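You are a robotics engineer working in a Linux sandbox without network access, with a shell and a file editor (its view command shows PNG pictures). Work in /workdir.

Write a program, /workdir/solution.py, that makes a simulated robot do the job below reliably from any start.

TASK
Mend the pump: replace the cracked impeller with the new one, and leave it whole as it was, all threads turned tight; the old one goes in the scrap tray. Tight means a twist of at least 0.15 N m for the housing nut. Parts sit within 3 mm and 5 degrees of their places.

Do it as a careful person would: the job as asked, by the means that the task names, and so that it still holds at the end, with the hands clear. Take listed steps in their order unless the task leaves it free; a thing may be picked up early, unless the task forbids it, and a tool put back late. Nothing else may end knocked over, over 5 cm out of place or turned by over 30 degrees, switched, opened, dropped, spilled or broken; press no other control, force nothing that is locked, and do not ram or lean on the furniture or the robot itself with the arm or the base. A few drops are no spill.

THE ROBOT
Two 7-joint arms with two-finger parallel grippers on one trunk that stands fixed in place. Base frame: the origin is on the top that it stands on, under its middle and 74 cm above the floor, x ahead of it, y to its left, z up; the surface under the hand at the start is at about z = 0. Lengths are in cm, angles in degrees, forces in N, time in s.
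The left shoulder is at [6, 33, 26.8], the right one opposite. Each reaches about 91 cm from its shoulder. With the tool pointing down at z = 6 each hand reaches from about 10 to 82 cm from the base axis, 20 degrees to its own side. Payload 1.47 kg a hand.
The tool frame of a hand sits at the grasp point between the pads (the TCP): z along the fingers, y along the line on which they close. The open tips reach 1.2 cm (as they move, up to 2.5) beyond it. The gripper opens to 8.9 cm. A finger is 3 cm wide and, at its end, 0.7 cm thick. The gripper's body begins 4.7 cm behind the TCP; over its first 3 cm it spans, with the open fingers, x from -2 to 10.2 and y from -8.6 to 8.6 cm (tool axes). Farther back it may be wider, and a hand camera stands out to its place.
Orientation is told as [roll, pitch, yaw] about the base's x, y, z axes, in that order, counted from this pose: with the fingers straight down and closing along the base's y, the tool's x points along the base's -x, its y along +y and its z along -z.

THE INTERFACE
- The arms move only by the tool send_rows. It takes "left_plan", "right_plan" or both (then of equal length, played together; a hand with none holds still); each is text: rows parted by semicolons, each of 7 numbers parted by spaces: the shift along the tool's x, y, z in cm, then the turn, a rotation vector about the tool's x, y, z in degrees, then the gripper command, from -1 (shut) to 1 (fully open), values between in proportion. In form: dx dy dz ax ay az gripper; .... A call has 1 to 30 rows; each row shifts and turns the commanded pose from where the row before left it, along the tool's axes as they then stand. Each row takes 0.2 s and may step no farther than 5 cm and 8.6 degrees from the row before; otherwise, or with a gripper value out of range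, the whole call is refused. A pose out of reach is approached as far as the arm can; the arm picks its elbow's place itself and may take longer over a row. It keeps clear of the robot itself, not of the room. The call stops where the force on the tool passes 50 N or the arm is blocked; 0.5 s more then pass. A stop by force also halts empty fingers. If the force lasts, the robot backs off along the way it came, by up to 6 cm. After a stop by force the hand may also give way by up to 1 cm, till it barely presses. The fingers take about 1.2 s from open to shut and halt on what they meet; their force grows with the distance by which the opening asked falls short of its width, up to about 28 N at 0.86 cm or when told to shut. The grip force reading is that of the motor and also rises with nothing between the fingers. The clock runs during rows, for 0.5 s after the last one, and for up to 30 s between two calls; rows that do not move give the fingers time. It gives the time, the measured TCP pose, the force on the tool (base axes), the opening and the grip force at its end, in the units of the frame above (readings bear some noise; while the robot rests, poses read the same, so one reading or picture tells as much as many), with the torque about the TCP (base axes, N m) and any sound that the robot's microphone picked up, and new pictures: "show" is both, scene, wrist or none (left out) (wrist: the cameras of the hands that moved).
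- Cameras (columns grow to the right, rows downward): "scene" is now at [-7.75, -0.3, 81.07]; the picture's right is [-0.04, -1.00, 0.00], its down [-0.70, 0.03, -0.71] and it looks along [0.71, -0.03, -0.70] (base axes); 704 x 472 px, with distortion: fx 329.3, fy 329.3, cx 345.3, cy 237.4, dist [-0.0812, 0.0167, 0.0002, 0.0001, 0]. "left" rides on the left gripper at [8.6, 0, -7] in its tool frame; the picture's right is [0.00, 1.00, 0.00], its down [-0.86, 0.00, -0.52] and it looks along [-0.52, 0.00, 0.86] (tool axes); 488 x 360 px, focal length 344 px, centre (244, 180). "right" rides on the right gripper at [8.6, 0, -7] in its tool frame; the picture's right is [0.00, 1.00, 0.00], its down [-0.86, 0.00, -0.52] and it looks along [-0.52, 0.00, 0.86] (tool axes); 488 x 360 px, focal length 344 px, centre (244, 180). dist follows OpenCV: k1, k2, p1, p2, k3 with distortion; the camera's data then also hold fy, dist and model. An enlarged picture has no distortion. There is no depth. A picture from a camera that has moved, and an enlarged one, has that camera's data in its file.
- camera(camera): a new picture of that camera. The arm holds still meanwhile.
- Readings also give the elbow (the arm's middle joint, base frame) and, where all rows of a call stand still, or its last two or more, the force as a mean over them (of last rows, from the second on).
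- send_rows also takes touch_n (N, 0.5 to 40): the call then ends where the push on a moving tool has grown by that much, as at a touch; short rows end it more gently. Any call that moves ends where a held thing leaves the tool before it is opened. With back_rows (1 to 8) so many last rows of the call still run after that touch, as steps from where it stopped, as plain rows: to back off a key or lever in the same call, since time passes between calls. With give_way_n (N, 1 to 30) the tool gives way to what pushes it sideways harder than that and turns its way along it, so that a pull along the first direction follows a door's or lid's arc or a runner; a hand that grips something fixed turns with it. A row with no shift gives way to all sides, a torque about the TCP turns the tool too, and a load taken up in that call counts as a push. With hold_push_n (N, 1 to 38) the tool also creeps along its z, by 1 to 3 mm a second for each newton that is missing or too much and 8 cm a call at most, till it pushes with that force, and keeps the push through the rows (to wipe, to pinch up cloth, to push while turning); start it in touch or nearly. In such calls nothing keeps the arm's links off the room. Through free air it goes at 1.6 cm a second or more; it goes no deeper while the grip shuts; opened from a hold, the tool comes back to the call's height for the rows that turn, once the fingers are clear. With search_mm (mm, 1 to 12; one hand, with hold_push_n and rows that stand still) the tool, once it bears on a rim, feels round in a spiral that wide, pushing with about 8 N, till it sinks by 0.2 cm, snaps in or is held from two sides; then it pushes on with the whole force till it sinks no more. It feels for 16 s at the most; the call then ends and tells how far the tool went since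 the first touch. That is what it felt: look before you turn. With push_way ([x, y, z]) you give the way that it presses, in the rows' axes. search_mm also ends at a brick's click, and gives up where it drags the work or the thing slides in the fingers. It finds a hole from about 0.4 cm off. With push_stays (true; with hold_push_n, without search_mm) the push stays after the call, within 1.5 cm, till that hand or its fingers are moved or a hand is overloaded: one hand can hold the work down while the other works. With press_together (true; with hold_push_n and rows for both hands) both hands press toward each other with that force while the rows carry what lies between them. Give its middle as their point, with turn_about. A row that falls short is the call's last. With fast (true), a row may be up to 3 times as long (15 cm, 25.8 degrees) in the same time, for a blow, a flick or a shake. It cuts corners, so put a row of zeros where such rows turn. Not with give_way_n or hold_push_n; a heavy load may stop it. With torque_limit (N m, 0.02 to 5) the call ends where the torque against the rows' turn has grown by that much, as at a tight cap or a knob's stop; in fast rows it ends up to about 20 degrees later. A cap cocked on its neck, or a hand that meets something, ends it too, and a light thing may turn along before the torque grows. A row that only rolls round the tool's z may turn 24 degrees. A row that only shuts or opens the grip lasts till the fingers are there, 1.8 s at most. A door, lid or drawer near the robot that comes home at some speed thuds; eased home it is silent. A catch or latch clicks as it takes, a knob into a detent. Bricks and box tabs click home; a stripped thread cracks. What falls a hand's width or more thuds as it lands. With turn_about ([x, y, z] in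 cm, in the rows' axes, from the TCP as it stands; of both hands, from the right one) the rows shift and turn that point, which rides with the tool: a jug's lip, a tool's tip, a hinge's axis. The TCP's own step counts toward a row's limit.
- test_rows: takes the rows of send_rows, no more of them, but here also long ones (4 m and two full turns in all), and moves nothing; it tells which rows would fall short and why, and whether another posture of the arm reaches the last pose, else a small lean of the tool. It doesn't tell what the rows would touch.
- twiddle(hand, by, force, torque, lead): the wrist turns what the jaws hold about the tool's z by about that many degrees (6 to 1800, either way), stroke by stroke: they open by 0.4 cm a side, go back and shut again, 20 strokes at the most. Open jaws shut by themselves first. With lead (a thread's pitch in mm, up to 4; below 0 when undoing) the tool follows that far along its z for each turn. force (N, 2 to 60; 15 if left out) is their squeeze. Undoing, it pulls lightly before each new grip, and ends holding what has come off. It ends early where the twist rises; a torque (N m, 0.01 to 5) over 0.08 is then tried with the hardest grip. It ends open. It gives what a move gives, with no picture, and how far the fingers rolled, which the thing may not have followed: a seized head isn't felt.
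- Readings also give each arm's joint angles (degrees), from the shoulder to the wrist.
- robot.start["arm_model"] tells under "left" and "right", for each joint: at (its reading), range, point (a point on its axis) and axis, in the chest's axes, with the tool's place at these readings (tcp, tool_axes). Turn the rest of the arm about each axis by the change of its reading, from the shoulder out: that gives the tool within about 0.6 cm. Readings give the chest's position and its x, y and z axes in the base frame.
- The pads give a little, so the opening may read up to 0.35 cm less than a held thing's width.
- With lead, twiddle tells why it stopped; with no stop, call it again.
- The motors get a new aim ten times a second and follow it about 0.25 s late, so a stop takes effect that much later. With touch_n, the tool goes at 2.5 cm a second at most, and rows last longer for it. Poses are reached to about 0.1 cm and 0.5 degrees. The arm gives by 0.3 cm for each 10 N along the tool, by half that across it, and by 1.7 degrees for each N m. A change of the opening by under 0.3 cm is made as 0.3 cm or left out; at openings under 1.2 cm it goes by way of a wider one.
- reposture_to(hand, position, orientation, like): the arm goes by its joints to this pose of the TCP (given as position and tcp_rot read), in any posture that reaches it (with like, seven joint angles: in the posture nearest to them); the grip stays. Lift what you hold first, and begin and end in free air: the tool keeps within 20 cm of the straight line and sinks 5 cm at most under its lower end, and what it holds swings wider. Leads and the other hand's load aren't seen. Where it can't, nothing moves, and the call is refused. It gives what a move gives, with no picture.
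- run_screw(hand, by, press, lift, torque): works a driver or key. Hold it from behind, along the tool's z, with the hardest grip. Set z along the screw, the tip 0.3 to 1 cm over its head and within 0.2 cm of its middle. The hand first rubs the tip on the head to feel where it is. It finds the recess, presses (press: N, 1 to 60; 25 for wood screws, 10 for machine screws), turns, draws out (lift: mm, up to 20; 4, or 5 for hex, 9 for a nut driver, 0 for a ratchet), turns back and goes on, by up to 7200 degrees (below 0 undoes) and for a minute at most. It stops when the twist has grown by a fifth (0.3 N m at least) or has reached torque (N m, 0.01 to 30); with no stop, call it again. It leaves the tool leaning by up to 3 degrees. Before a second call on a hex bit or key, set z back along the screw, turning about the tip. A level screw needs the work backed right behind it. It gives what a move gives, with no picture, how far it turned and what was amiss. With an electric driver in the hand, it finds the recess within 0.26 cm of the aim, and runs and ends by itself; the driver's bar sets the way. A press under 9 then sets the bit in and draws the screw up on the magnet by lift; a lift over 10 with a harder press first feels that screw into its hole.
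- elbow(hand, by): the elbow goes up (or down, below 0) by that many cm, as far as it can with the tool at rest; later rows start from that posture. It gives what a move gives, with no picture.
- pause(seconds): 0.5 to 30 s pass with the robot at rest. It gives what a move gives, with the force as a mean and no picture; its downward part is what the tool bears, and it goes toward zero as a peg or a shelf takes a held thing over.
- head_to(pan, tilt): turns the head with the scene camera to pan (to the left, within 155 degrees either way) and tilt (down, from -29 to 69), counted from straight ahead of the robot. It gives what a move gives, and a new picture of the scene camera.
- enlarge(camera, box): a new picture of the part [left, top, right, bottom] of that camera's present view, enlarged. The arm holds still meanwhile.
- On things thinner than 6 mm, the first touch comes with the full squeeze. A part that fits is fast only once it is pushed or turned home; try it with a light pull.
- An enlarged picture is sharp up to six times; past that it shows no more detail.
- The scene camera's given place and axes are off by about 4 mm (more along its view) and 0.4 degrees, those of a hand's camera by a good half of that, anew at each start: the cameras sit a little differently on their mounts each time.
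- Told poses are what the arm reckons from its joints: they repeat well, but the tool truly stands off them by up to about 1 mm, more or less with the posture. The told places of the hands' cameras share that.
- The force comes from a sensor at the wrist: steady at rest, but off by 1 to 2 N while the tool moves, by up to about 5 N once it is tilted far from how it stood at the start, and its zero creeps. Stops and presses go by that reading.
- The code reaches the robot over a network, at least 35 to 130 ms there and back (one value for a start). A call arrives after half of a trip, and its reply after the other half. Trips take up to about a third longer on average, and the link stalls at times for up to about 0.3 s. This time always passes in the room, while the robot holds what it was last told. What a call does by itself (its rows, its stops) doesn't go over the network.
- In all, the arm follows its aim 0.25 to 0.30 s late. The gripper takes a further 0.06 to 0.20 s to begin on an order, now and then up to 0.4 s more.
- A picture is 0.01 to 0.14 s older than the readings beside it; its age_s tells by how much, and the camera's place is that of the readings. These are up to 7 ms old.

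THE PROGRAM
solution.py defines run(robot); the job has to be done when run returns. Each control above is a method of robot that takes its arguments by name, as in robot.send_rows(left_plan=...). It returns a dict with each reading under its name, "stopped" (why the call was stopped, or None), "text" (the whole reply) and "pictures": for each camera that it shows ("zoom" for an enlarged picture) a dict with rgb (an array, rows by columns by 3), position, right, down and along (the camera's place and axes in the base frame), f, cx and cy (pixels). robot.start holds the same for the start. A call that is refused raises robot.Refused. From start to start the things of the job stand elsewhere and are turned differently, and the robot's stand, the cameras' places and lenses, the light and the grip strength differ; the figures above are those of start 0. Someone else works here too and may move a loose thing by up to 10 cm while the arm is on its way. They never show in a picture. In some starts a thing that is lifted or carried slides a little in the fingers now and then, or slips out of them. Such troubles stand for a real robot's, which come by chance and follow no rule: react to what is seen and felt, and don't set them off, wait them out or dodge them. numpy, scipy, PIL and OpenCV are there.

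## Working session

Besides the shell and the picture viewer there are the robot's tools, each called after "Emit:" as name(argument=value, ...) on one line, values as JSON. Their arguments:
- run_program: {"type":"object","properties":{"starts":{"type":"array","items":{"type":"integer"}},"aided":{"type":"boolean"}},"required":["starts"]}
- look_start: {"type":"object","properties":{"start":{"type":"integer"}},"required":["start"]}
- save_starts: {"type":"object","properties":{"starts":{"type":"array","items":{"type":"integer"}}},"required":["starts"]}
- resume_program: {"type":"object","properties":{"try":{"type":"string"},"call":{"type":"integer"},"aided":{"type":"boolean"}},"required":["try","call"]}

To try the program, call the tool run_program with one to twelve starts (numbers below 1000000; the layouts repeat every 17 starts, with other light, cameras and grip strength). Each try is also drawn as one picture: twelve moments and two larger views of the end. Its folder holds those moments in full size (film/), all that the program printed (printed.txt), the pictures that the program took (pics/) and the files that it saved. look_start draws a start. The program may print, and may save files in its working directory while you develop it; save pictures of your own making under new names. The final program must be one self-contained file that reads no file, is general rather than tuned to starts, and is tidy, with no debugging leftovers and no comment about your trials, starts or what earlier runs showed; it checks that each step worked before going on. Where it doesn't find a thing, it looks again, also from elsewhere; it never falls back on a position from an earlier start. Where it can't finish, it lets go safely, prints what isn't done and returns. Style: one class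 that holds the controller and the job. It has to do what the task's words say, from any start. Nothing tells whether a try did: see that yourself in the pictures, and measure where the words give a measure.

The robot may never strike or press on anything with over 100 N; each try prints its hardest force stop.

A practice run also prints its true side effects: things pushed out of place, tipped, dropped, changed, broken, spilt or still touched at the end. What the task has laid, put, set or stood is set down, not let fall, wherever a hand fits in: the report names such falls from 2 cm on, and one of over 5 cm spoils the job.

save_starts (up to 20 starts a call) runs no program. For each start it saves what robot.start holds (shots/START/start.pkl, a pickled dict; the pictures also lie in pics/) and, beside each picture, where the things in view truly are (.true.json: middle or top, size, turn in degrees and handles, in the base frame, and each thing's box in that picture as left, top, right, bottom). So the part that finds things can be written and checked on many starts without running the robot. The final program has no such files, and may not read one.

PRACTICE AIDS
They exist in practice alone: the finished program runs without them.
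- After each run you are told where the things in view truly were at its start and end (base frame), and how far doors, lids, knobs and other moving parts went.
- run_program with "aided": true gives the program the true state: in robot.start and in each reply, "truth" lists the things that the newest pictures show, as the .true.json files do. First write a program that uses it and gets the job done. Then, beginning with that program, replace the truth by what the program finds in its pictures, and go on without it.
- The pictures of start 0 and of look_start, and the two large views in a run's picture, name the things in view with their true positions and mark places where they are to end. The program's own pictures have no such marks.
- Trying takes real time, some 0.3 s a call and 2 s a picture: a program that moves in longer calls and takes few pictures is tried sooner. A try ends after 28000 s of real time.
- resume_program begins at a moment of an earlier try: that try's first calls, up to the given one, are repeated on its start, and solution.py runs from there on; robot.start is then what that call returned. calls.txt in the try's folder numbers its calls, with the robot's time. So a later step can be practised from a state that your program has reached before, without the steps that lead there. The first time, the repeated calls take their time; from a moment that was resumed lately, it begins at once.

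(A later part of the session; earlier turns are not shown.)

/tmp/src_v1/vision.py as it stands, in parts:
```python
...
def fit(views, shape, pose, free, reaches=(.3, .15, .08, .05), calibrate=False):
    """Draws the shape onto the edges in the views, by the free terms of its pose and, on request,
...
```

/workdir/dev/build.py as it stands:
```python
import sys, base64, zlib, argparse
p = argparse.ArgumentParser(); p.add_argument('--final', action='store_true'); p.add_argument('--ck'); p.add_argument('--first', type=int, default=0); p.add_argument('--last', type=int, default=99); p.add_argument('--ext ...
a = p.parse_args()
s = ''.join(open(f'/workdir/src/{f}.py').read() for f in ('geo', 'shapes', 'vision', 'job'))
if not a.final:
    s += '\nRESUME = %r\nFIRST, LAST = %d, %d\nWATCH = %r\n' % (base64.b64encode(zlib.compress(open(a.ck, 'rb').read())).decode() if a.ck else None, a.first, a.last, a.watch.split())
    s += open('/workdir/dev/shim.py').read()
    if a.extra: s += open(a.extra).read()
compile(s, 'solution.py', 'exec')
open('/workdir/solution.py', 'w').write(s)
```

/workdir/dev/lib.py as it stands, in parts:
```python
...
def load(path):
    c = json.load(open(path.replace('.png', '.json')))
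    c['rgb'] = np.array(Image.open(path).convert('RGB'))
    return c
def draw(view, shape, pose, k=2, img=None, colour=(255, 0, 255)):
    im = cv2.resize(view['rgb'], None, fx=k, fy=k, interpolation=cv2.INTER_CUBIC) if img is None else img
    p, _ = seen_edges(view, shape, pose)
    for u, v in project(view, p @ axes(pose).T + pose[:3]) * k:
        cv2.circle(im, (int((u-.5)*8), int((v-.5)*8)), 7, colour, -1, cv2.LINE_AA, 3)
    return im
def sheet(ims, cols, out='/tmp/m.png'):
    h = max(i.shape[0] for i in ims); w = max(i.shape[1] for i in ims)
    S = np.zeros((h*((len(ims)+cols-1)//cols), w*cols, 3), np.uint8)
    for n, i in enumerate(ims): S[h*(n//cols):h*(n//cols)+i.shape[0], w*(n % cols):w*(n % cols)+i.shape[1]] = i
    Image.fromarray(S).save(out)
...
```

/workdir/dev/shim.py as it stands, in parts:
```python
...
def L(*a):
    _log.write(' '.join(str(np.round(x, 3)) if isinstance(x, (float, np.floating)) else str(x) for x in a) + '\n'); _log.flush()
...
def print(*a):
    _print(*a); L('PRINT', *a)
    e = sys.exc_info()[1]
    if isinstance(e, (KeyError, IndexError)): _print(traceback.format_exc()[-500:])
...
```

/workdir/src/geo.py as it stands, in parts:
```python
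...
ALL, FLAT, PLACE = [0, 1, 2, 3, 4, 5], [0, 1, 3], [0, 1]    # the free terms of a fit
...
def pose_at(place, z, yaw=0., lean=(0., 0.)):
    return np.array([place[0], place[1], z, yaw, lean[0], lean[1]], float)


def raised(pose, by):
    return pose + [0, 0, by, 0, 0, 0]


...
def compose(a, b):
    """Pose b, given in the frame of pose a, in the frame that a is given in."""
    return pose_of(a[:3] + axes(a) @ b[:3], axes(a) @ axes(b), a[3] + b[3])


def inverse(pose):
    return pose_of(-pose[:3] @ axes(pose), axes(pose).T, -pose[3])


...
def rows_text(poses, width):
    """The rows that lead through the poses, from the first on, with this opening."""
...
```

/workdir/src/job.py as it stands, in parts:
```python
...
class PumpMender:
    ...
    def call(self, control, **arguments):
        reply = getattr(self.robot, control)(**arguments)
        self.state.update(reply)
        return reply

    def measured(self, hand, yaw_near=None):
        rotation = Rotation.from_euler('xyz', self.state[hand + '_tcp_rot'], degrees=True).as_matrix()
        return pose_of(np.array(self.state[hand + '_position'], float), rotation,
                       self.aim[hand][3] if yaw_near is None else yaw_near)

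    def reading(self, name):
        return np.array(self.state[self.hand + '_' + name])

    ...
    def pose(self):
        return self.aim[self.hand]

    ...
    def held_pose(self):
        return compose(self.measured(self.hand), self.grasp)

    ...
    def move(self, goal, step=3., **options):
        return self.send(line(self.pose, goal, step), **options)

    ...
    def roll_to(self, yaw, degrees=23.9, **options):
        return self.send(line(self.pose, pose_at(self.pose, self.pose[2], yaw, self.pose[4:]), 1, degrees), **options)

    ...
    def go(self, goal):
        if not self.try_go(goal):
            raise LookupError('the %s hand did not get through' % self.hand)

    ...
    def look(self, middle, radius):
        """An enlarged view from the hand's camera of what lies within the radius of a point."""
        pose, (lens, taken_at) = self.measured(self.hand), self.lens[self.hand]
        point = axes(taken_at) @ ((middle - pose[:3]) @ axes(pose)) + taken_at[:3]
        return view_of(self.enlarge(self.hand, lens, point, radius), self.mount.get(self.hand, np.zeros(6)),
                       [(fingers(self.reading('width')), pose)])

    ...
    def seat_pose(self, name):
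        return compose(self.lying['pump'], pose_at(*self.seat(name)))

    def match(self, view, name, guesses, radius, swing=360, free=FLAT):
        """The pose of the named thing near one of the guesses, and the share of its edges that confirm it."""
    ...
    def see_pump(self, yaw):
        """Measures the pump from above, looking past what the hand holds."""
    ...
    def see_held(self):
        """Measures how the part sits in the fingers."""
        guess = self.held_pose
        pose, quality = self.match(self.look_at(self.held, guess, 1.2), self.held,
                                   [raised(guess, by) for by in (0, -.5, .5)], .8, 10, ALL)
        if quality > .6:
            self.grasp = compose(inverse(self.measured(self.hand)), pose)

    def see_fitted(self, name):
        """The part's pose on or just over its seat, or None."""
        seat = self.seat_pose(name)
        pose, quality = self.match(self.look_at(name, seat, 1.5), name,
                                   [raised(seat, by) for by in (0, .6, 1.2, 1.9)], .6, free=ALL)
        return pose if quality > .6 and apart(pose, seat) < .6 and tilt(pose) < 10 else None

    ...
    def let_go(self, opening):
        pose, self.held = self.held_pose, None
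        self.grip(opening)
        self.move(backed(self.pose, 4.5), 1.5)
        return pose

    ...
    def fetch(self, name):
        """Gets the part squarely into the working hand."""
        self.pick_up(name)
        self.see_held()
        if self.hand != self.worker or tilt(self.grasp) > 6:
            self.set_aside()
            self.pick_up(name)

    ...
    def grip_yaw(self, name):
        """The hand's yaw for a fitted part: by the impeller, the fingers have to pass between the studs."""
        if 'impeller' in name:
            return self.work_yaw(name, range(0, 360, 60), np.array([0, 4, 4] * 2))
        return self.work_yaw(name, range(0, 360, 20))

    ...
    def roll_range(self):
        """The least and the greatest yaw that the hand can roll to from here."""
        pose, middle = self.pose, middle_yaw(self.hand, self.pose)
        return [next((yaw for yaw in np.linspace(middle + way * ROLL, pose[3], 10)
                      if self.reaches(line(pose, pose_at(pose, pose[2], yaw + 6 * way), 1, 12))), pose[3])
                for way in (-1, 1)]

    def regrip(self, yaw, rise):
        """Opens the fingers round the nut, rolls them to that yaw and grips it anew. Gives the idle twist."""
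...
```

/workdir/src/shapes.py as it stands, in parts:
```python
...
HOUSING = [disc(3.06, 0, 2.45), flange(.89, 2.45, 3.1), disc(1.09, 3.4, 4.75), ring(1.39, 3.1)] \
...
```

```bash
cd /workdir && awk '/== step 8/,0' runs/020_start0/log.txt | grep "TRUTH\|== step\|->" | cut -c1-220; python3 - <<'E'
import re
for st in (0,14):
  print('start',st)
  on=False; out=[]
  for l in open(f'/workdir/runs/020_start{st}/log.txt'):
    if l.startswith('== step 8'): on=True
    if not on: continue
    if l.startswith('== step 10') and st==14: break
    if l.startswith(('== step','> tighten','    -> tighten', 'PRINT')):
        print(' '.join(out)); out=[]; print(l.strip()[:60], end=' : ')
    m=re.match(r'\s+(\d+) send \S+ \w \[.*?\] \[(.*?)\] F \[(.*?)\] Tz (\S+) w (\S+) j7 (\S+) (foot \S+)?(.*)',l)
    if m and m[7]:
        if 'torque_limit' in m[8]: out.append('<%s f%s T%s%s>'%(m[1],m[7][5:],m[4],' STOP j%s'%m[6] if 'stopped' in m[8] else ''))
        elif not m[8].strip(): out.append('%d'%round(100*float(m[4])))
  print(' '.join(out))
E
```

```text
== step 8 screw the first nut tight call 507 clock 706.4
    TRUTH housing nut [63.8, -13.0, 4.8] t0 y-124.0
    TRUTH housing nut [57.2, -2.5, 19.8] t0 y-116.0
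    TRUTH housing nut [60.0, -5.6, 15.8] t1 y-116.0
    TRUTH housing nut [60.0, -5.5, 14.1] t0 y-116.0
    -> roll_range [-298.08   -8.08]
    -> tighten False
    -> tighten False
    -> tighten False
    -> tighten False
    -> tighten False
    -> tighten False
    -> tighten False
    -> tighten True
    TRUTH impeller [60.0, -0.9, 8.6] t0 y179.0; pump housing [59.9, -2.1, 10.0] t4 y179.0; housing nut [59.9, -5.5, 11.5] t0 y8.0; housing nut [45.9, -0.9, 1.9] t0 y-5.0; water pump body [60.0, -0.9, 6.4] t0 y179.0
    -> see_fitted [ 59.83  -5.59  10.4  -92.09  -0.53  -1.51]
== step 9 screw the second nut tight call 969 clock 1263.8
    TRUTH housing nut [45.9, -0.9, 4.9] t0 y-5.0
    TRUTH housing nut [57.3, -2.4, 19.9] t0 y-135.0
    TRUTH housing nut [64.0, 1.3, 15.7] t0 y-135.0
    TRUTH housing nut [64.0, 1.4, 14.1] t0 y-135.0
    -> roll_range [-294.34   -4.34]
    -> tighten False
    -> tighten False
    -> tighten False
    -> tighten False
    -> tighten True
    TRUTH impeller [59.9, -0.9, 8.6] t0 y179.0; pump housing [59.9, -2.1, 10.0] t3 y179.0; housing nut [59.8, -5.5, 11.5] t1 y8.0; housing nut [63.9, 1.3, 11.8] t0 y-72.0; housing nut [55.9, -12.9, 1.9] t0 y-35.0; water 
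    -> see_fitted [ 64.14   1.45  11.15 -91.41   1.47  -3.73]
    -> see_fitted [ 63.91   1.28  10.78 -87.41   1.32  -0.3 ]
== step 10 screw the third nut tight call 1260 clock 1596.6
    TRUTH housing nut [55.9, -13.0, 4.8] t0 y-35.0
    TRUTH housing nut [57.3, -2.4, 19.8] t0 y-157.0
    TRUTH housing nut [56.0, 1.5, 15.7] t0 y-157.0
    TRUTH housing nut [55.9, 1.4, 14.1] t0 y-157.0
    -> roll_range [-290.42   -0.42]
    -> tighten False
    -> tighten True
    TRUTH pump housing [59.9, -2.0, 10.0] t2 y178.0; housing nut [59.8, -5.5, 11.5] t1 y9.0; housing nut [63.9, 1.3, 11.8] t0 y-71.0; housing nut [55.9, 1.5, 11.8] t0 y-118.0
    -> see_fitted [ 55.75   1.42  10.6  -88.64   1.     0.53]
== step 11 take the hands clear call 1412 clock 1788.0
start 0

== step 8 screw the first nut tight call 507 clock 706.4 : 0 0 1 0 0 0 0 0 0 0 0 0 0 -1 0 0 0 -1 <558 f0.57 T-0.02> <559 f0.54 T0.02> 0 <565 f0.47 T-0.03> -2 2 <572 f0.36 T0.03> 2 0 <579 f0.27 T-0.03> -2 2 <586 f0.24 T0.0> 1 -1 <593 f0.15 T-0.02> -2 1 <600 f0.05 T0.0> 2 0 <607 f-0.00 T0.05> -1 0 <614 f0.01 T-0.06 STOP j-110.7> -3
> tighten -298.076 -8.076 : -1 11 5 11 4 9 5 13 7 27 8 16 9 6 4 4 0 -6 -3 21 10 23 12 24 15 22 13 19 14 14 12 9 2
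-> tighten False : -2 <658 f-0.01 T-0.01 STOP j-130.6> -1
> tighten -298.076 -8.076 : -2 1 -2 24 15 30 15 20 13 16 10 10 5 1 0 20 14 24 15 28 16 20 14 10 4 1 -3 16 13 28 11 15 14
-> tighten False : 1 <702 f-0.02 T-0.12 STOP j-137.5> -4
> tighten -298.076 -8.076 : 2 14 8 3 -2 4 0 28 15 23 16 19 14 16 14 3 -1 -5 -4 21 13 22 15 17 12 15 9 3 2 -5 -4 29 15
-> tighten False : 3 <746 f-0.06 T-0.02 STOP j-138.3> 0
> tighten -298.076 -8.076 : 7 27 13 17 12 4 3 -2 -2 25 15 25 15 21 13 16 11 10 6 0 -3 21 14 25 16 21 15 19 13 7 2 1 -2
-> tighten False : 0 <790 f-0.03 T0.03 STOP j-138.2> 6
> tighten -298.076 -8.076 : -1 24 14 24 15 21 16 19 8 7 1 -5 -5 31 15 24 17 20 15 18 10 13 3 -3 -4 20 15 22 14 21 14 18 12
-> tighten False : 0 <834 f0.01 T0.09 STOP j-119.5> 8
> tighten -298.076 -8.076 : 1 4 1 -5 0 22 13 26 16 21 15 18 14 7 1 -2 -4 26 16 25 16 25 15 16 10 8 4 -2 -4 23 15 26 16
-> tighten False : 2 <878 f-0.00 T-0.07 STOP j-136.3> -3
> tighten -298.076 -8.076 : 6 17 14 10 3 3 -2 17 15 24 16 23 15 16 10 11 9 3 3 16 10 26 13 17 14 17 13 12 6 3 -1 9 5
-> tighten False : 4 <922 f-0.00 T0.03 STOP j-138.2> 8
> tighten -298.076 -8.076 : 2 27 13 19 13 0 -2 3 3 13 4 25 15 19 14 20 21 15 10 4 -3 -5 -5 23 14 20 15 19 14 17 8 9 4
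-> tighten True : 
== step 9 screw the second nut tight call 969 clock 1263.8 : 0 1 1 0 0 1 <1002 f0.71 T0.01> <1003 f0.73 T0.01> 1 <1009 f0.63 T0.02> -2 1 <1016 f0.54 T0.02> -2 1 <1023 f0.51 T0.09> 3 0 <1030 f0.47 T-0.09 STOP j-57.5> -2
> tighten -294.341 -4.341 : 3 6 3 6 4 12 4 5 4 11 3 6 4 7 3 8 3 5 3 13 4 15 4 7 2 6 4 5 1 14 4 12 0
-> tighten False : 2 <1074 f0.45 T-0.06 STOP j-134.1> -2
> tighten -294.341 -4.341 : -2 9 0 6 3 7 4 16 6 12 6 15 5 11 3 8 5 17 5 23 7 25 8 22 6 9 6 11 7 29 7 21 7
-> tighten False : 5 <1118 f0.43 T-0.08 STOP j-135.0> -2
> tighten -294.341 -4.341 : 4 14 4 8 3 1 -3 0 0 24 7 22 9 25 15 21 17 12 6 4 -1 4 1 25 9 21 6 13 5 8 4 5 -2
-> tighten False : 0 <1162 f0.41 T-0.07 STOP j-129.0> -2
> tighten -294.341 -4.341 : 0 -1 -3 10 4 23 6 26 6 23 9 17 7 9 4 2 -3 -1 -3 29 9 18 5 14 7 12 -1 7 -1 -5 -5 22 6
-> tighten False : 3 <1206 f0.39 T0.01 STOP j-137.5> 5
> tighten -294.341 -4.341 : 2 17 7 14 7 7 1 -3 -3 22 6 25 6 19 6 12 4 9 4 1 -2 7 2 25 19 29 20 17 12 8 4 -1 -4
-> tighten True : 
== step 10 screw the third nut tight call 1260 clock 1596.6 : 0 1 0 1 1 1 <1293 f0.56 T0.0> <1294 f0.52 T0.01> 0 <1300 f0.44 T0.03> 3 3 <1307 f0.40 T-0.01> 1 0 <1314 f0.33 T0.01> 1 -1 <1321 f0.21 T-0.05 STOP j-48.2> -1
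> tighten -290.42 -0.42 : -4 6 1 8 -1 7 -2 5 0 16 3 10 -1 6 2 6 3 11 3 6 2 13 4 12 4 3 1 6 2 8 3 7 2
-> tighten False : 2 <1365 f0.23 T0.05 STOP j-43.4> 3
> tighten -290.42 -0.42 : 0 10 -1 5 1 9 1 8 2 10 3 10 3 4 4 7 3 8 4 11 3 9 3 25 6 31 25 25 20 16 11 5 0
-> tighten True : 
== step 11 take the hands clear call 1412 clock 1788.0 : 
PRINT end 1794.0 : 
start 14

== step 8 screw the first nut tight call 441 clock 593.5 : -1 -1 -1 0 -1 -1 <474 f0.58 T0.0 STOP j6.3> <475 f0.53 T-0.02> -1 <481 f0.49 T0.0> -3 -1 <488 f0.35 T-0.03> -3 -1 <495 f0.30 T-0.03> -2 2 <502 f0.21 T-0.03> -1 -1 <509 f0.13 T-0.04> -3 1 <516 f0.07 T0.0> 0 -1 <523 f0.01 T-0.02> -4 1 <530 f-0.04 T-0.04 STOP j75.1> -2
> tighten -25.015 264.985 : -1 4 0 -4 0 17 8 21 11 29 13 23 12 19 10 17 9 8 5 -3 -5 18 10 23 11 27 11 16 6 9 2 -1 -2
-> tighten False : -4 <574 f-0.06 T-0.08 STOP j144.5> -4
> tighten -25.015 264.985 : -6 21 11 21 11 17 11 15 10 10 1 -1 -5 14 10 27 15 20 13 16 12 13 4 5 0 -7 -6 24 13 23 14 18 11
-> tighten False : -1 <618 f-0.08 T0.04 STOP j121.7> 7
> tighten -25.015 264.985 : 1 8 3 -3 -5 20 13 31 14 20 13 15 12 10 5 1 -5 15 9 22 15 21 13 18 8 11 6 2 0 11 7 26 15
-> tighten False : 1 <662 f-0.07 T-0.04 STOP j144.9> 0
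> tighten -25.015 264.985 : 0 18 12 13 7 2 -3 -3 -4 27 15 28 14 18 13 13 8 3 -3 -7 -4 26 11 31 15 18 14 13 10 4 -2 -8 -4
-> tighten False : 5 <706 f-0.09 T0.06 STOP j145.6> 12
> tighten -25.015 264.985 : 7 20 13 19 12 14 10 5 4 -4 -5 30 14 22 14 21 13 16 10 9 4 -2 -5 14 9 21 13 28 13 15 9 12 8
-> tighten False : -2 <750 f-0.05 T0.06 STOP j134.1> 12
> tighten -25.015 264.985 : -1 -6 -6 23 14 23 13 18 13 15 11 8 6 -1 -6 21 13 24 14 20 13 17 11 10 6 -2 -3 19 11 31 16 22 14
-> tighten False : 0 <794 f-0.07 T0.06 STOP j119.4> 7
> tighten -25.015 264.985 : -1 13 8 1 -1 15 7 25 13 22 16 18 13 12 6 3 -1 -5 -5 24 13 24 15 18 12 12 8 6 0 -7 -7 25 14
-> tighten False : 1 <838 f-0.13 T-0.04 STOP j146.8> -2
> tighten -25.015 264.985 : 1 17 12 13 7 5 1 -6 -6 26 13 24 14 20 14 16 9 6 -2 -2 -3 23 12 26 15 19 13 16 6 8 0 -2 -3
-> tighten False : 0 <882 f-0.12 T-0.03 STOP j146.2> -2
> tighten -25.015 264.985 : 0 24 15 21 14 19 12 15 10 3 -2 -5 -5 25 12 21 13 19 12 15 8 7 2 -4 -5 20 13 21 13 18 13 21 8
-> tighten False : -2 <926 f-0.14 T0.06 STOP j127.1> 7
> tighten -25.015 264.985 : -2 4 -2 7 -2 28 12 24 16 19 15 13 6 4 -3 -9 -9 33 16 26 15 21 10 14 10 5 3 -7 -6 27 16 24 14
-> tighten False : -1 <970 f-0.13 T-0.09 STOP j145.5> -5
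> tighten -25.015 264.985 : 0 15 11 7 1 -5 -6 24 14 22 14 19 12 16 10 9 4 -3 -5 17 13 24 16 20 12 18 14 9 5 -1 -2 18 13
-> tighten False : 2 <1014 f-0.19 T0.01 STOP j146.4> 6
> tighten -25.015 264.985 : 2 20 13 16 13 9 6 1 -3 16 13 27 14 19 13 20 15 5 -1 1 -1 13 9 25 13 20 12 17 14 11 2 5 3
-> tighten False : -6 <1058 f-0.12 T-0.06 STOP j142.0> 4
> tighten -25.015 264.985 : -6 21 14 19 15 20 15 16 11 10 3 -2 -5 18 14 23 15 21 12 16 11 11 8 1 -4 17 13 24 15 18 13 17 9
-> tighten False : -1 <1102 f-0.15 T0.06 STOP j124.3> 9
> tighten -25.015 264.985 : 0 6 2 -6 -5 25 13 31 16 21 15 16 9 7 -1 -3 -6 34 14 33 30
-> tighten True : 
== step 9 screw the second nut tight call 1137 clock 1372.1 : -1 0 0 0 0 0 <1170 f0.55 T-0.02> <1171 f0.51 T-0.01> -1 <1177 f0.40 T-0.02> -2 3 <1184 f0.34 T0.03> 1 -1 <1191 f0.29 T-0.06 STOP j60.9> 0
> tighten -30.242 259.758 : 4 11 2 19 5 10 4 16 5 16 5 17 6 12 1 8 4 1 -4 13 4 15 -3 9 3 2 6 23 7 31 -5 25 -1
-> tighten False : 1 <1235 f0.29 T-0.03 STOP j141.1> 7
> tighten -30.242 259.758 : 2 15 3 16 9 8 2 -3 -8 38 29
-> tighten True : -3 0 2 -2 6 3 -3 5 -6 -1 6 -3 -1 16 0 -2 -3 3 -2 5 0 -2 4 -6 0 6 -2 -2 5 0 -3 20 -2 -4 1 -1 1 6
PRINT To screw the second nut tight: the second nut slipped  : 
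PRINT To screw the second nut tight: the second nut is on th : <1408 f0.29 T-0.01> <1409 f0.28 T-0.07 STOP j61.6> 0 <1415 f0.23 T-0.02 STOP j142.3> 0
> tighten -30.068 259.932 : 0 24 14 16 10 3 0 -6 -7 39 31
-> tighten True : 3 0 4 -8 -1 2 -7 -3 17 5 0 6 1 -1 6 -5 -3 4 -4 -3 18 1 -3 11 -1 0 3 -1 -2 0 1 -3 5 3 -3 1 -6
PRINT To screw the second nut tight: the second nut slipped  : 
PRINT To screw the second nut tight: the second nut is on th : <1583 f0.57 T0.06> <1584 f0.57 T0.01 STOP j102.3> 7 <1590 f0.55 T-0.04 STOP j141.5> 0
> tighten -30.167 259.833 : 2 21 18 15 5 4 2 -6 -13 36 30
-> tighten True : -2 -3 6 -6 -3 3 -2 -3 0 0 -3 3 -7 2 4 0 -1 5 -3 -3 4 -7 -3 1 -1 -1 20 1 -2 2 0 -4 1 0 -4 1 0
PRINT To screw the second nut tight: the second nut slipped  : 
PRINT To screw the second nut tight: the left hand did not g : 
PRINT To screw the second nut tight: the second nut is not i : 
PRINT To screw the second nut tight: the second nut is not i : 
PRINT GAVE UP 9 : 
PRINT end 2319.7 : 
```

```bash
cd /workdir && grep -n "PRINT\|roll_range \[" runs/020_start3/log.txt | head -6; awk '/== step 3/,/== step 4/' runs/020_start3/log.txt | cut -c1-330 | head -16; awk '/== step 4/,0' runs/020_start3/log.txt | grep -A24 "set_down" | cut -c1-330 | head -30
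```

```text
43:    -> roll_range [-30.05 259.95]
130:    -> roll_range [-35.12 254.88]
210:PRINT To take off the third nut: the left hand did not get through.
233:    -> roll_range [ 61.14 252.31]
374:PRINT To put the old impeller in the scrap tray: the left hand did not get through.
381:PRINT To put the old impeller in the scrap tray: the left hand did not get through.
== step 3 take off the third nut call 185 clock 284.5
> choose pump 107.298 0.0
   test ['left hand would fall short: row 18 (row 18: the arm would meet the other arm; short by 0.6 cm and 5.0 degrees; another posture of the arm reaches the last pose)']
    goal [ 23.73 -23.92  13.7  120.16   0.     0.  ] cost 0.0
> see_pump 120.157
   189 send 289.5 l [24.46, -17.36, 21.94] [0.0, -0.1, 120.3] F [0.1, -0.3, -0.3] Tz -0.01 w 3.81 j7 13.5   
    TRUTH housing nut [37.9, -25.1, 1.9] t0 y56.0
    match 15 pump r 2 [ 26.04 -19.95   0.9    0.21   0.     0.  ] q 0.85 moved [ 0.02 -0.02  0.  ] 0.2s
   test ['left hand would fall short: row 3 (row 3: the arm would meet the other arm; short by 1.3 cm and 0.0 degrees; no clear posture reaches the last pose from here; it does with the tool turned by [-15.0, 4']
   test ['left hand would fall short: row 18 (row 18: the arm would meet the other arm; short by 0.9 cm and 1.0 degrees; no clear posture reaches the last pose from here; it does with the tool turned by [-15.0,']
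PRINT To take off the third nut: the left hand did not get through.
> choose pump 107.315 0.0
   test ['left hand would fall short: row 3 (row 3: the arm would meet the other arm; short by 1.3 cm and 0.0 degrees; another posture of the arm reaches the last pose)']
   test ['left hand would fall short: row 18 (row 18: the arm would meet the other arm; short by 0.9 cm and 1.0 degrees; another posture of the arm reaches the last pose)']
    goal [ 23.75 -23.94  13.7  140.21   0.     0.  ] cost 0.0
> see_pump 140.208
> set_down
> see_held
    TRUTH pump housing [27.2, -19.9, 12.7] t0 y-90.0; cracked impeller [26.0, -19.9, 8.6] t0 y-90.0
    match 21 housing r 0.8 [ 26.04 -19.83  10.24   0.17   0.25  -0.01] q 0.96 moved [ 0.04  0.01 -0.  ] 0.1s
    grasp [   0.04   -0.04   -6.03 -120.03   -0.14   -0.31]
> choose housing
   test ['left hand would fall short: row 17 (row 17: the arm would meet the other arm; short by 2.2 cm and 0.0 degrees; no clear posture reaches the last pose from here; it does with the tool turned by [-14.0,']
    goal [ 24.02 -35.02   6.93 210.03   0.04  -0.33] cost 4.32
   326 send 458.5 l [24.02, -35.06, 12.41] [0.1, 0.4, -150.2] F [0.0, 0.0, -3.0] Tz 0.0 w 2.15 j7 103.1 foot -1.12  
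   327 send 461.7 l [24.02, -35.0, 7.93] [0.0, 0.2, -150.2] F [0.3, -0.2, -2.9] Tz 0.0 w 2.15 j7 118.1 foot -5.60 {'touch_n': 2.5} 
   328 send 465.0 l [24.04, -35.01, 6.9] [0.0, 0.2, -150.2] F [0.2, -0.3, -2.6] Tz 0.0 w 2.15 j7 119.4 foot -6.63 {'touch_n': 2} ['stopped in row 13 (left hand): TOUCH']
> let_go 3.45
   329 send 466.2 l [24.05, -35.01, 6.91] [0.1, 0.2, -150.2] F [0.1, -0.2, -0.6] Tz 0.0 w 3.4 j7 119.4   
   330 send 467.4 l [23.97, -35.01, 11.38] [0.1, 0.2, -150.3] F [0.3, -0.4, -0.7] Tz 0.0 w 3.4 j7 118.1   
== step 5 put the old impeller in the scrap tray call 330 clock 467.4
> choose pump 110.751
   test ['left hand would fall short: row 3, 4, 5, 6, 7, 8, 9 (row 3: joint 4 at its end (1 is at the shoulder); short by 1.4 cm and 3.0 degrees; another posture of the arm reaches the last pose)']
    goal [ 26.03 -19.88  10.15 180.15   0.     0.  ] cost 0.0
> see_pump 180.153
   test ['left hand would fall short: row 3, 4, 5, 6 (row 3: joint 4 at its end (1 is at the shoulder); short by 1.4 cm and 3.0 degrees; another posture of the arm reaches the last pose)']
   test ['left hand would fall short: row 3, 4, 5, 6, 7, 8, 9, 10, 11, 12, 13, 14, 15, 16, 17, 18, 19, 20, 21, 22, 23, 24 (row 3: joint 4 at its end (1 is at the shoulder); short by 4.7 cm and 2.0 degrees; anot']
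PRINT To put the old impeller in the scrap tray: the left hand did not get through.
> choose pump 110.751
   test ['left hand would fall short: row 3, 4, 5, 6, 7, 8, 9 (row 3: joint 4 at its end (1 is at the shoulder); short by 1.4 cm and 3.0 degrees; another posture of the arm reaches the last pose)']
    goal [ 26.03 -19.88  10.15 180.15   0.     0.  ] cost 0.0
```

```bash
cd /workdir && awk '/== step 6/,/== step 7/' runs/020_start14/log.txt | cut -c1-190 | sed 's/stopped in row//; s/(left hand)//; s/send//' | grep -v "^> choose\|^> see_h" | head -120
```

```text
== step 6 fit the new impeller call 323 clock 471.4
> put_on new impeller 2.5 2.25
> pick_up new impeller
> find new impeller
> look_round new impeller
   325  475.0 l [26.24, -9.91, 27.97] [-0.2, -0.2, 159.4] F [-0.3, 0.7, 0.3] Tz -0.02 w 6.17 j7 44.0   
    match 26 new impeller r 3.25 [ 9.33  0.49 -0.23 -8.14  0.26  0.45] q 0.98 moved [-0.78  0.48 -0.23] 0.1s
    goal [  9.35   0.47   2.42 171.86   0.26   0.45] cost 1.166
   330  478.7 l [9.48, 0.39, 7.81] [-0.2, -0.5, 172.1] F [-0.1, 0.5, 0.8] Tz -0.01 w 6.57 j7 67.0   
    match 27 new impeller r 1 [ 9.41  0.38 -0.08 -8.06  0.04  0.27] q 1.00 moved [ 0.08 -0.11  0.16] 0.2s
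   333  480.2 l [9.53, 0.3, 6.59] [-0.2, -0.5, 172.1] F [-0.2, 0.5, 0.6] Tz 0.0 w 6.57 j7 68.1   
   334  482.3 l [9.46, 0.4, 2.79] [-0.4, -0.1, 171.7] F [-0.2, 0.8, 0.6] Tz 0.01 w 6.57 j7 75.1  {'touch_n': 6} 
   335  483.1 l [9.46, 0.38, 2.5] [-0.4, 0.0, 171.7] F [0.3, 0.0, 0.3] Tz -0.01 w 6.57 j7 76.1  {'touch_n': 6} 
   336  485.1 l [9.41, 0.35, 2.51] [-0.4, -0.1, 171.7] F [-0.5, 0.8, 1.1] Tz 0.0 w 4.96 j7 76.1   
   337  486.5 l [9.39, 0.41, 5.54] [-0.4, -0.1, 171.7] F [-0.3, 0.2, 0.0] Tz -0.01 w 4.96 j7 69.8 foot -4.55  
    TRUTH impeller [9.4, 0.4, 4.1] t0 y82.0
    match 28 new impeller r 0.8 [ 9.38  0.43  2.98 -8.08  0.17  0.06] q 0.99 moved [-0.01 -0.    0.03] 0.1s
    grasp [   0.01    0.     -2.56 -179.78    0.24    0.02]
    goal [ 26.22  -9.86  10.15 180.14   0.     0.  ] cost 0.0
> see_pump 180.145
   341  490.4 l [23.07, -9.91, 22.04] [0.0, 0.2, 180.0] F [0.1, 0.6, 0.2] Tz 0.0 w 4.96 j7 68.0 foot 11.98  
    TRUTH impeller [23.1, -9.9, 20.6] t0 y90.0
    match 29 pump r 2 [26.08 -9.67  0.9   0.12  0.    0.  ] q 0.80 moved [-0.14  0.18  0.  ] 0.2s
    match 30 new impeller r 0.8 [23.05 -9.88 19.5   0.12 -0.14 -0.18] q 0.98 moved [-0.02  0.03  0.02] 0.2s
    grasp [   0.03   -0.03   -2.54 -179.88    0.14   -0.02]
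   345  493.0 l [26.05, -9.72, 15.04] [0.0, 0.2, 180.0] F [0.0, 0.5, 0.3] Tz -0.01 w 4.96 j7 67.2 foot 5.00  
    TRUTH impeller [26.1, -9.7, 13.6] t0 y90.0
    match 31 new impeller r 0.8 [26.06 -9.72 12.5   0.08 -0.05 -0.25] q 1.00 moved [ 0.04 -0.03 -0.  ] 0.2s
    grasp [  -0.     -0.     -2.54 -179.92    0.05    0.05]
   348  494.4 l [26.06, -9.67, 13.3] [0.0, 0.2, 180.0] F [-0.4, 0.8, 0.5] Tz 0.0 w 4.96 j7 67.8 foot 3.26  
    TRUTH impeller [26.1, -9.7, 11.9] t0 y90.0
    match 32 new impeller r 0.8 [26.09 -9.63 10.76  0.05 -0.01 -0.17] q 0.99 moved [0.01 0.04 0.01] 0.2s
    grasp [  -0.02   -0.04   -2.54 -179.95    0.01   -0.03]
   351  495.9 l [26.1, -9.74, 12.58] [0.2, -0.3, 180.0] F [-0.3, 0.5, 0.4] Tz 0.0 w 4.96 j7 67.6 foot 2.54  
   352  496.7 l [26.08, -9.73, 12.55] [0.1, 0.2, 180.0] F [-0.3, 0.9, 0.5] Tz 0.0 w 4.96 j7 68.3 foot 2.51  
   353  499.3 l [26.06, -9.72, 11.86] [0.0, 0.2, 180.0] F [-0.7, 0.5, 0.7] Tz 0.0 w 4.96 j7 68.6 foot 1.82 {'touch_n': 4} [' 10 : TOUCH']
   354  500.3 l [26.05, -9.73, 11.84] [0.0, 0.2, 180.0] F [-1.6, 2.5, 4.6] Tz -0.01 w 4.96 j7 68.6 foot 1.80  
   355  501.3 l [26.02, -9.71, 11.77] [0.0, 0.2, 180.0] F [-2.6, 3.9, 8.2] Tz 0.0 w 4.96 j7 68.7 foot 1.73  
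   356  502.3 l [26.02, -9.73, 11.68] [0.2, 0.3, 180.0] F [-2.5, 4.0, 10.5] Tz 0.0 w 4.96 j7 68.7 foot 1.64  
   357  503.3 l [26.03, -9.72, 11.63] [0.3, 0.4, 179.9] F [-2.7, 3.5, 12.7] Tz -0.01 w 4.96 j7 68.7 foot 1.59  
   358  504.3 l [26.02, -9.71, 11.5] [0.5, 0.5, -180.0] F [-1.3, 2.8, 14.2] Tz -0.01 w 4.96 j7 68.9 foot 1.46  
   359  505.3 l [26.02, -9.71, 11.42] [0.5, 0.5, -180.0] F [-1.8, 4.1, 17.0] Tz -0.01 w 4.96 j7 69.0 foot 1.38  
   360  506.4 l [26.04, -9.72, 11.3] [0.6, 0.6, 180.0] F [-2.0, 3.7, 18.8] Tz 0.0 w 4.96 j7 69.0 foot 1.26  
   361  507.4 l [26.02, -9.74, 11.23] [0.6, 0.6, 180.0] F [-2.6, 5.0, 22.0] Tz 0.0 w 4.96 j7 69.1 foot 1.19  
   362  508.5 l [26.03, -9.73, 11.01] [0.8, 0.7, 180.0] F [-2.2, 3.4, 21.2] Tz 0.0 w 4.96 j7 69.1 foot 0.97  
   363  509.5 l [25.99, -9.74, 10.83] [1.0, 0.8, -180.0] F [-0.6, 1.9, 20.6] Tz 0.0 w 4.96 j7 69.3 foot 0.79  
   364  510.5 l [26.0, -9.7, 10.55] [1.0, 0.8, -180.0] F [-0.3, 1.6, 21.0] Tz 0.0 w 4.96 j7 69.4 foot 0.51  
   365  511.5 l [26.01, -9.7, 10.34] [1.0, 0.7, 180.0] F [-1.8, 1.5, 21.2] Tz 0.0 w 4.96 j7 69.4 foot 0.30  
   366  512.5 l [26.02, -9.73, 10.1] [1.0, 0.8, -180.0] F [-0.5, 1.8, 21.1] Tz 0.0 w 4.96 j7 69.6 foot 0.06  
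   367  514.3 l [26.02, -9.73, 10.11] [0.8, 0.7, 180.0] F [0.4, -0.4, -1.4] Tz 0.02 w 4.96 j7 69.6 foot 0.07  
> let_go 6.4
   368  515.5 l [26.01, -9.72, 10.24] [0.8, 0.7, 180.0] F [0.1, 0.7, 0.8] Tz -0.01 w 6.35 j7 69.6   
   369  516.7 l [25.94, -9.65, 14.75] [0.8, 0.7, 180.0] F [-0.3, 1.2, 0.6] Tz 0.0 w 6.35 j7 67.4   
> press_home new impeller
   371  518.0 l [26.08, -9.68, 14.84] [-0.1, 0.0, 180.0] F [0.1, 0.7, 0.6] Tz -0.01 w 6.35 j7 67.2   
   372  519.8 l [26.09, -9.66, 14.84] [-0.1, 0.0, -180.0] F [-0.3, 0.7, 0.2] Tz -0.01 w 0.0 j7 67.2   
   373  524.1 l [26.06, -9.68, 12.26] [-0.1, 0.0, -180.0] F [-0.5, 1.1, 1.1] Tz 0.0 w 0.0 j7 68.3  {'touch_n': 4} [' 19 : TOUCH']
   374  525.1 l [26.07, -9.7, 12.26] [0.0, 0.1, -180.0] F [-1.5, 2.1, 4.7] Tz 0.0 w 0.0 j7 68.4   
   375  526.1 l [26.07, -9.7, 12.23] [0.1, 0.2, -180.0] F [-2.0, 3.0, 9.6] Tz 0.01 w 0.0 j7 68.4   
   376  527.2 l [26.08, -9.72, 12.22] [0.1, 0.2, 180.0] F [-2.9, 4.6, 13.9] Tz 0.0 w 0.0 j7 68.4   
   377  528.2 l [26.09, -9.72, 12.22] [0.2, 0.1, 180.0] F [-3.4, 5.3, 17.4] Tz 0.01 w 0.0 j7 68.3   
   378  529.2 l [26.08, -9.74, 12.17] [0.3, 0.3, -180.0] F [-1.9, 4.8, 20.7] Tz -0.01 w 0.0 j7 68.5   
   379  530.2 l [26.09, -9.74, 12.12] [0.4, 0.4, 180.0] F [-1.9, 4.8, 23.1] Tz -0.02 w 0.0 j7 68.4   
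   380  531.2 l [26.1, -9.72, 12.13] [0.6, 0.3, 179.9] F [-3.0, 5.9, 28.4] Tz -0.02 w 0.0 j7 68.2   
   381  532.2 l [26.1, -9.72, 12.13] [0.7, 0.3, 180.0] F [-3.3, 6.2, 31.3] Tz 0.0 w 0.0 j7 68.1   
   382  533.2 l [26.1, -9.72, 12.13] [0.9, 0.3, 180.0] F [-4.2, 7.1, 36.7] Tz 0.01 w 0.0 j7 68.0   
   383  535.8 l [26.13, -9.71, 14.7] [0.0, 0.1, -180.0] F [-0.3, 0.8, 0.6] Tz -0.01 w 0.0 j7 67.3   
> check_seated new impeller
    goal [ 26.08  -9.67  10.15 120.12   0.     0.  ] cost 0.0
> see_pump 120.121
   386  539.1 l [24.7, -7.11, 22.01] [0.1, 0.0, 120.2] F [-0.2, 1.0, 0.6] Tz 0.0 w 8.83 j7 3.4   
    TRUTH impeller [26.1, -9.8, 8.6] t0 y90.0; water pump body [26.1, -9.7, 6.4] t0 y-90.0; water pump kit board [28.1, -10.0, 0.5] t0 y-90.0; scrap tray [30.0, 8.5, 2.3] t0 y57.0
    match 33 pump r 2 [26.1  -9.74  0.9   0.03  0.    0.  ] q 0.83 moved [ 0.02 -0.07  0.  ] 0.2s
   389  541.2 l [26.04, -9.77, 14.69] [0.1, 0.0, 120.2] F [-0.1, 0.9, 0.6] Tz 0.0 w 8.83 j7 7.5   
> see_fitted new impeller
    match 34 new impeller r 0.6 [26.07 -9.72  7.44  0.22  0.5   0.34] q 0.98 moved [-0.03  0.02 -0.06] 0.1s
    -> see_fitted [26.07 -9.72  7.44  0.22  0.5   0.34]
== step 7 put the housing back call 390 clock 541.2
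```

```bash
cd /workdir && sed -n '433,436p;506,508p' runs/020_start0/calls.txt | cut -c1-120; cat > dev/x1.py <<'E'
def DRIVE(m):
    name = 'first nut'
    m.fetch(name)
    yaw = m.grip_yaw(name); m.see_pump(yaw)
    for height in (4, 2.3, 1.6):
        m.see_held()
        target = raised(m.seat_pose(name), height); target[3] = yaw + m.grasp[3]
        over = compose(target, inverse(pose_at(m.grasp, m.grasp[2], m.grasp[3])))
        m.go(over)
    m.move(over + [.12, .1, 0, 0, 0, 0])
    m.move(raised(m.pose, -1.6), .1, touch_n=2)
    r = m.call('send_rows', right_plan=rows_text([m.pose] * 11, 0), hold_push_n=5, search_mm=3)
    L(r['text'])
    m.aim[m.hand] = m.measured(m.hand)
    m.fitted.add(name)
    low, high = m.roll_range()
    m.roll_to(low, 8)
    rise = -.04
    total = yaw - low
    for k in range(10):
        m.regrip(high, rise); rise = -.08
        ts = []
        for y in np.linspace(high, low, 5 if k < 5 else 25)[1:]:
            m.roll_to(y); ts.append('%d' % round(100 * m.reading('wrist_torque')[2]))
            if m.reading('wrist_torque')[2] > .2: break
        total += high - m.pose[3]
        print(round(total), ' '.join(ts))
        m.look(m.held_pose[:3], 3)
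        if m.reading('wrist_torque')[2] > .2: break
    m.let_go(3.4)
    m.see_fitted(name)
E
python3 dev/build.py --ck runs/020_start0/ck07.pkl --extra dev/x1.py
```

```text
433 615.7 s send_rows
434 615.8 s enlarge
435 616.1 s test_rows
436 616.2 s test_rows
506 706.4 s send_rows
507 706.5 s enlarge
508 706.8 s test_rows
```

Emit:
resume_program(try="020_start0", call=434, aided=true)

```text
start 0: the program ran to its end; ended at 786 s after 147 calls; force stops 0; side effects: none; picture: runs/021_start0/film.png
truly, at the start (base frame, cm): impeller middle [75.0, 12.6, 1.9], turned -99.0 degrees; pump housing middle [60.0, -2.2, 9.9], turned -180.0 degrees; housing nut middle [60.0, -5.6, 11.5], turned -180.0 degrees; housing nut middle [64.0, 1.3, 11.5], turned -180.0 degrees; housing nut middle [56.0, 1.3, 11.5], turned -180.0 degrees; scrap tray top [81.5, -9.0, 1.3], turned 180.0 degrees; striped t-shirt middle [47.0, -31.8, 3.9], its own corners (two of the hem, then the upper outer ends) [[46.5, -39.9, 0.6], [44.7, -32.3, 0.5], [56.8, -30.2, 0.5], [39.7, -37.9, 0.7]], the middle of its top edge [52.3, -22.8, 0.5], 17% lying open; white washing basket middle [48.0, -32.7, 4.5], turned 180.0 degrees; water pump body middle [60.0, -1.0, 6.4], turned 180.0 degrees; water pump kit board middle [60.0, -3.0, 0.5], turned 180.0 degrees
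truly, at the end (base frame, cm): impeller middle [60.0, -1.0, 8.6], turned 180.0 degrees; pump housing middle [40.1, -12.1, 3.3], turned -180.0 degrees; housing nut middle [59.9, -5.6, 11.5], turned -129.0 degrees; housing nut middle [45.9, -0.9, 1.9], turned -5.0 degrees; housing nut middle [55.9, -13.0, 1.9], turned -34.0 degrees; cracked impeller middle [82.1, -8.9, 2.4], turned 117.0 degrees; scrap tray top [81.5, -9.0, 1.3], turned -180.0 degrees; water pump body middle [59.9, -1.0, 6.4], turned -180.0 degrees; water pump kit board middle [60.0, -3.0, 0.5], turned -180.0 degrees; scrap tray middle [81.5, -9.0, 2.3], turned -180.0 degrees; striped t-shirt middle [47.0, -31.8, 3.9], its own corners (two of the hem, then the upper outer ends) [[46.5, -39.9, 0.6], [44.7, -32.3, 0.5], [56.8, -30.2, 0.5], [39.7, -37.9, 0.7]], the middle of its top edge [52.3, -22.8, 0.5], 17% lying open; white washing basket middle [48.0, -32.7, 4.5], turned 180.0 degrees; water pump leaflet middle [94.1, -29.6, 13.3], turned 179.0 degrees
438 -2 -2 3 1
728 3 -2 1 0
1018 -1 1 0 1
1308 0 2 1 -2
1598 0 0 -2 2
1888 0 1 0 0 2 1 1 0 0 1 2 1 0 1 0 -3 1 -1 0 1 2 2 0 0
2178 0 2 1 1 0 0 1 2 1 1 0 3 -1 -2 0 1 1 0 0 5 3 14 16 31
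end 786.1
```

```bash
cd /workdir && grep -A22 "1.6\|touch_n': 2}" runs/021_start0/log.txt | grep -B3 -A14 "search_mm" | cut -c1-420 | head -30; grep -i "felt\|search\|spiral\|sank" runs/021_start0/log.txt | cut -c1-400;  tail -14 runs/021_start0/log.txt | cut -c1-200
```

```text
   28 send 635.9 r [59.97, -5.55, 15.35] [0.1, -0.1, -149.6] F [0.0, 0.3, -0.2] Tz 0.01 w 2.24 j7 -11.2 foot 1.61  
   29 send 636.7 r [60.08, -5.5, 15.34] [-0.3, 0.1, -150.1] F [-0.3, -0.2, -0.1] Tz 0.0 w 2.24 j7 -11.1 foot 1.60  
   30 send 638.8 r [60.09, -5.48, 14.91] [-0.3, 0.1, -150.1] F [-0.1, -0.3, 0.5] Tz 0.0 w 2.24 j7 -11.1 foot 1.17 {'touch_n': 2} ['stopped in row 8 (right hand): TOUCH']
   31 send 642.9 r [59.94, -5.6, 14.25] [-0.2, 0.2, -149.8] F [1.0, -0.2, 0.9] Tz -0.02 w 2.13 j7 -11.4 foot 0.51 {'hold_push_n': 5, 'search_mm': 3} ['the right tool went since the first touch: [-0.18, -0.14, -0.64]', 'stopped in row 10 (right hand): it sank and bears again, or is held from two sides; the commanded pose is now the measured one']
clock: 642.9
left_position: [25.58, 56.08, 33.05]
left_tcp_rot: [-0.1, -0.4, -168.3]
left_wrist_force: [-0.4, -0.4, 0.0]
left_mean force: [-0.31, -0.27, -0.04]
left_wrist_torque: [0.07, -0.08, 0.03]
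left_width: 6.16
left_gripper_force: 0.2
left_joint angles: [28.9, -61.6, -43.2, 127.0, -38.2, 103.5, 6.5]
left_elbow: [-13.19, 47.7, 44.1]
right_position: [59.94, -5.6, 14.25]
right_tcp_rot: [-0.2, 0.2, -149.8]
right_wrist_force: [1.0, -0.2, 0.9]
right_mean force: [-0.25, -0.72, 3.83]
   31 send 642.9 r [59.94, -5.6, 14.25] [-0.2, 0.2, -149.8] F [1.0, -0.2, 0.9] Tz -0.02 w 2.13 j7 -11.4 foot 0.51 {'hold_push_n': 5, 'search_mm': 3} ['the right tool went since the first touch: [-0.18, -0.14, -0.64]', 'stopped in row 10 (right hand): it sank and bears again, or is held from two sides; the commanded pose is now the measured one']
stopped in row 10 (right hand): it sank and bears again, or is held from two sides; the commanded pose is now the measured one
   139 send 779.5 r [59.97, -5.59, 13.65] [-0.1, -0.1, 111.1] F [0.6, 0.2, -3.0] Tz 0.05 w 2.29 j7 81.9 foot -0.09  
   140 send 780.4 r [59.97, -5.58, 13.69] [-0.1, -0.1, 98.9] F [0.4, -0.1, -2.6] Tz 0.03 w 2.24 j7 93.3 foot -0.05  
   141 send 781.2 r [59.98, -5.59, 13.72] [0.0, -0.2, 87.1] F [0.0, 0.0, -0.9] Tz 0.14 w 2.13 j7 103.3 foot -0.02  
   142 send 782.0 r [59.98, -5.59, 13.72] [0.0, -0.2, 75.1] F [0.3, -0.3, -0.8] Tz 0.16 w 2.13 j7 114.6 foot -0.02  
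   143 send 782.8 r [59.99, -5.56, 13.74] [0.0, -0.2, 63.1] F [0.2, -0.3, -0.2] Tz 0.31 w 2.24 j7 125.8 foot 0.00  
PRINT 2178 0 2 1 1 0 0 1 2 1 1 0 3 -1 -2 0 1 1 0 0 5 3 14 16 31
    TRUTH housing nut [59.9, -5.6, 11.5] t0 y-129.0
> let_go 3.4
   145 send 784.9 r [59.99, -5.57, 13.71] [0.0, -0.2, 62.6] F [0.0, -0.1, 0.0] Tz 0.0 w 3.43 j7 126.3   
   146 send 786.1 r [59.94, -5.66, 18.22] [0.0, -0.3, 62.5] F [0.5, -0.1, 0.2] Tz 0.0 w 3.43 j7 127.9   
> see_fitted first nut
    match 8 first nut r 0.6 [ 59.9   -5.6   10.57 -88.54  -1.9    1.62] q 0.96 moved [-0.06 -0.03 -0.03] 0.0s
    -> see_fitted [ 59.9   -5.6   10.57 -88.54  -1.9    1.62]
PRINT end 786.1
```

```bash
cd /workdir && cat >> dev/lib.py <<'E'
import pickle
def fits(path):
    out = []
    with open(path + '/fits.pkl', 'rb') as f:
        while True:
            try: d = pickle.load(f)
            except EOFError: return out
            v = d['view']; v['rgb'] = cv2.imdecode(v['jpg'], 1)
            v['image'] = cv2.GaussianBlur(np.sqrt(np.float32(v['rgb']) + 10), (0, 0), .8)
            out.append(d)
E
cat > /tmp/a.py <<'E'
exec(open('/workdir/dev/lib.py').read())
F = {d['n']: d for d in fits('/workdir/runs/020_start0')}
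ims = []
for n in (49, 50):
    d = F[n]; v = d['view']
    ims.append(draw(v, d['shape'], d['pose'], 2))
sheet(ims, 2)
for n in (46, 48, 49, 50):
    d = F[n]; v = d['view']; g = compose(d['hand'], pose_at((0, 0), -6.05, 59.7))
    for free in (ALL, [0,1,2,3]):
        for dx in (-.15, 0, .15):
            p, q, _ = fit([v], HOUSING, compose(g, pose_at((dx, 0), 0)), free)
            print(n, len(free), dx, compose(inverse(d['hand']), p), round(q, 2))
E
python3 /tmp/a.py
```

```text
46 6 -0.15 [ 0.043 -0.085 -6.045 59.365 -1.136 -0.783] 0.91
46 6 0 [ 0.072  0.087 -6.054 59.934  1.343 -1.123] 0.93
46 6 0.15 [ 0.067  0.08  -6.052 59.928  1.218 -1.079] 0.93
46 4 -0.15 [-0.031 -0.008 -6.    59.652  0.     0.   ] 0.96
46 4 0 [-0.033 -0.005 -5.994 59.686  0.     0.   ] 0.96
46 4 0.15 [-0.031 -0.004 -5.995 59.686  0.     0.   ] 0.94
48 6 -0.15 [-0.029 -0.05  -6.061 59.558 -0.776  0.208] 0.93
48 6 0 [-0.024 -0.049 -6.065 59.567 -0.777  0.171] 0.92
48 6 0.15 [ 0.015 -0.018 -6.095 59.632 -0.325 -0.2  ] 0.92
48 4 -0.15 [-0.011 -0.006 -6.072 59.596  0.     0.   ] 0.92
48 4 0 [-0.006 -0.    -6.079 59.669  0.     0.   ] 0.93
48 4 0.15 [-0.004  0.001 -6.081 59.694  0.     0.   ] 0.94
49 6 -0.15 [-0.028 -0.054 -6.078 59.661 -0.56   0.157] 0.92
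49 6 0 [ 0.053  0.076 -6.134 60.072  1.31  -0.663] 0.91
49 6 0.15 [ 0.062  0.082 -6.14  60.095  1.386 -0.749] 0.91
49 4 -0.15 [-0.013 -0.018 -6.087 59.747  0.     0.   ] 0.9
49 4 0 [-0.012 -0.018 -6.088 59.732  0.     0.   ] 0.89
49 4 0.15 [-0.012 -0.018 -6.088 59.74   0.     0.   ] 0.89
50 6 -0.15 [ 0.015 -0.093 -6.069 59.32  -1.506 -0.148] 0.89
50 6 0 [ 0.078  0.092 -6.117 59.952  1.146 -0.762] 0.91
50 6 0.15 [ 0.086  0.1   -6.122 59.989  1.25  -0.841] 0.91
50 4 -0.15 [ 0.003  0.012 -6.061 59.723  0.     0.   ] 0.91
50 4 0 [ 0.006  0.015 -6.064 59.75   0.     0.   ] 0.89
50 4 0.15 [ 0.007  0.016 -6.065 59.753  0.     0.   ] 0.88
```

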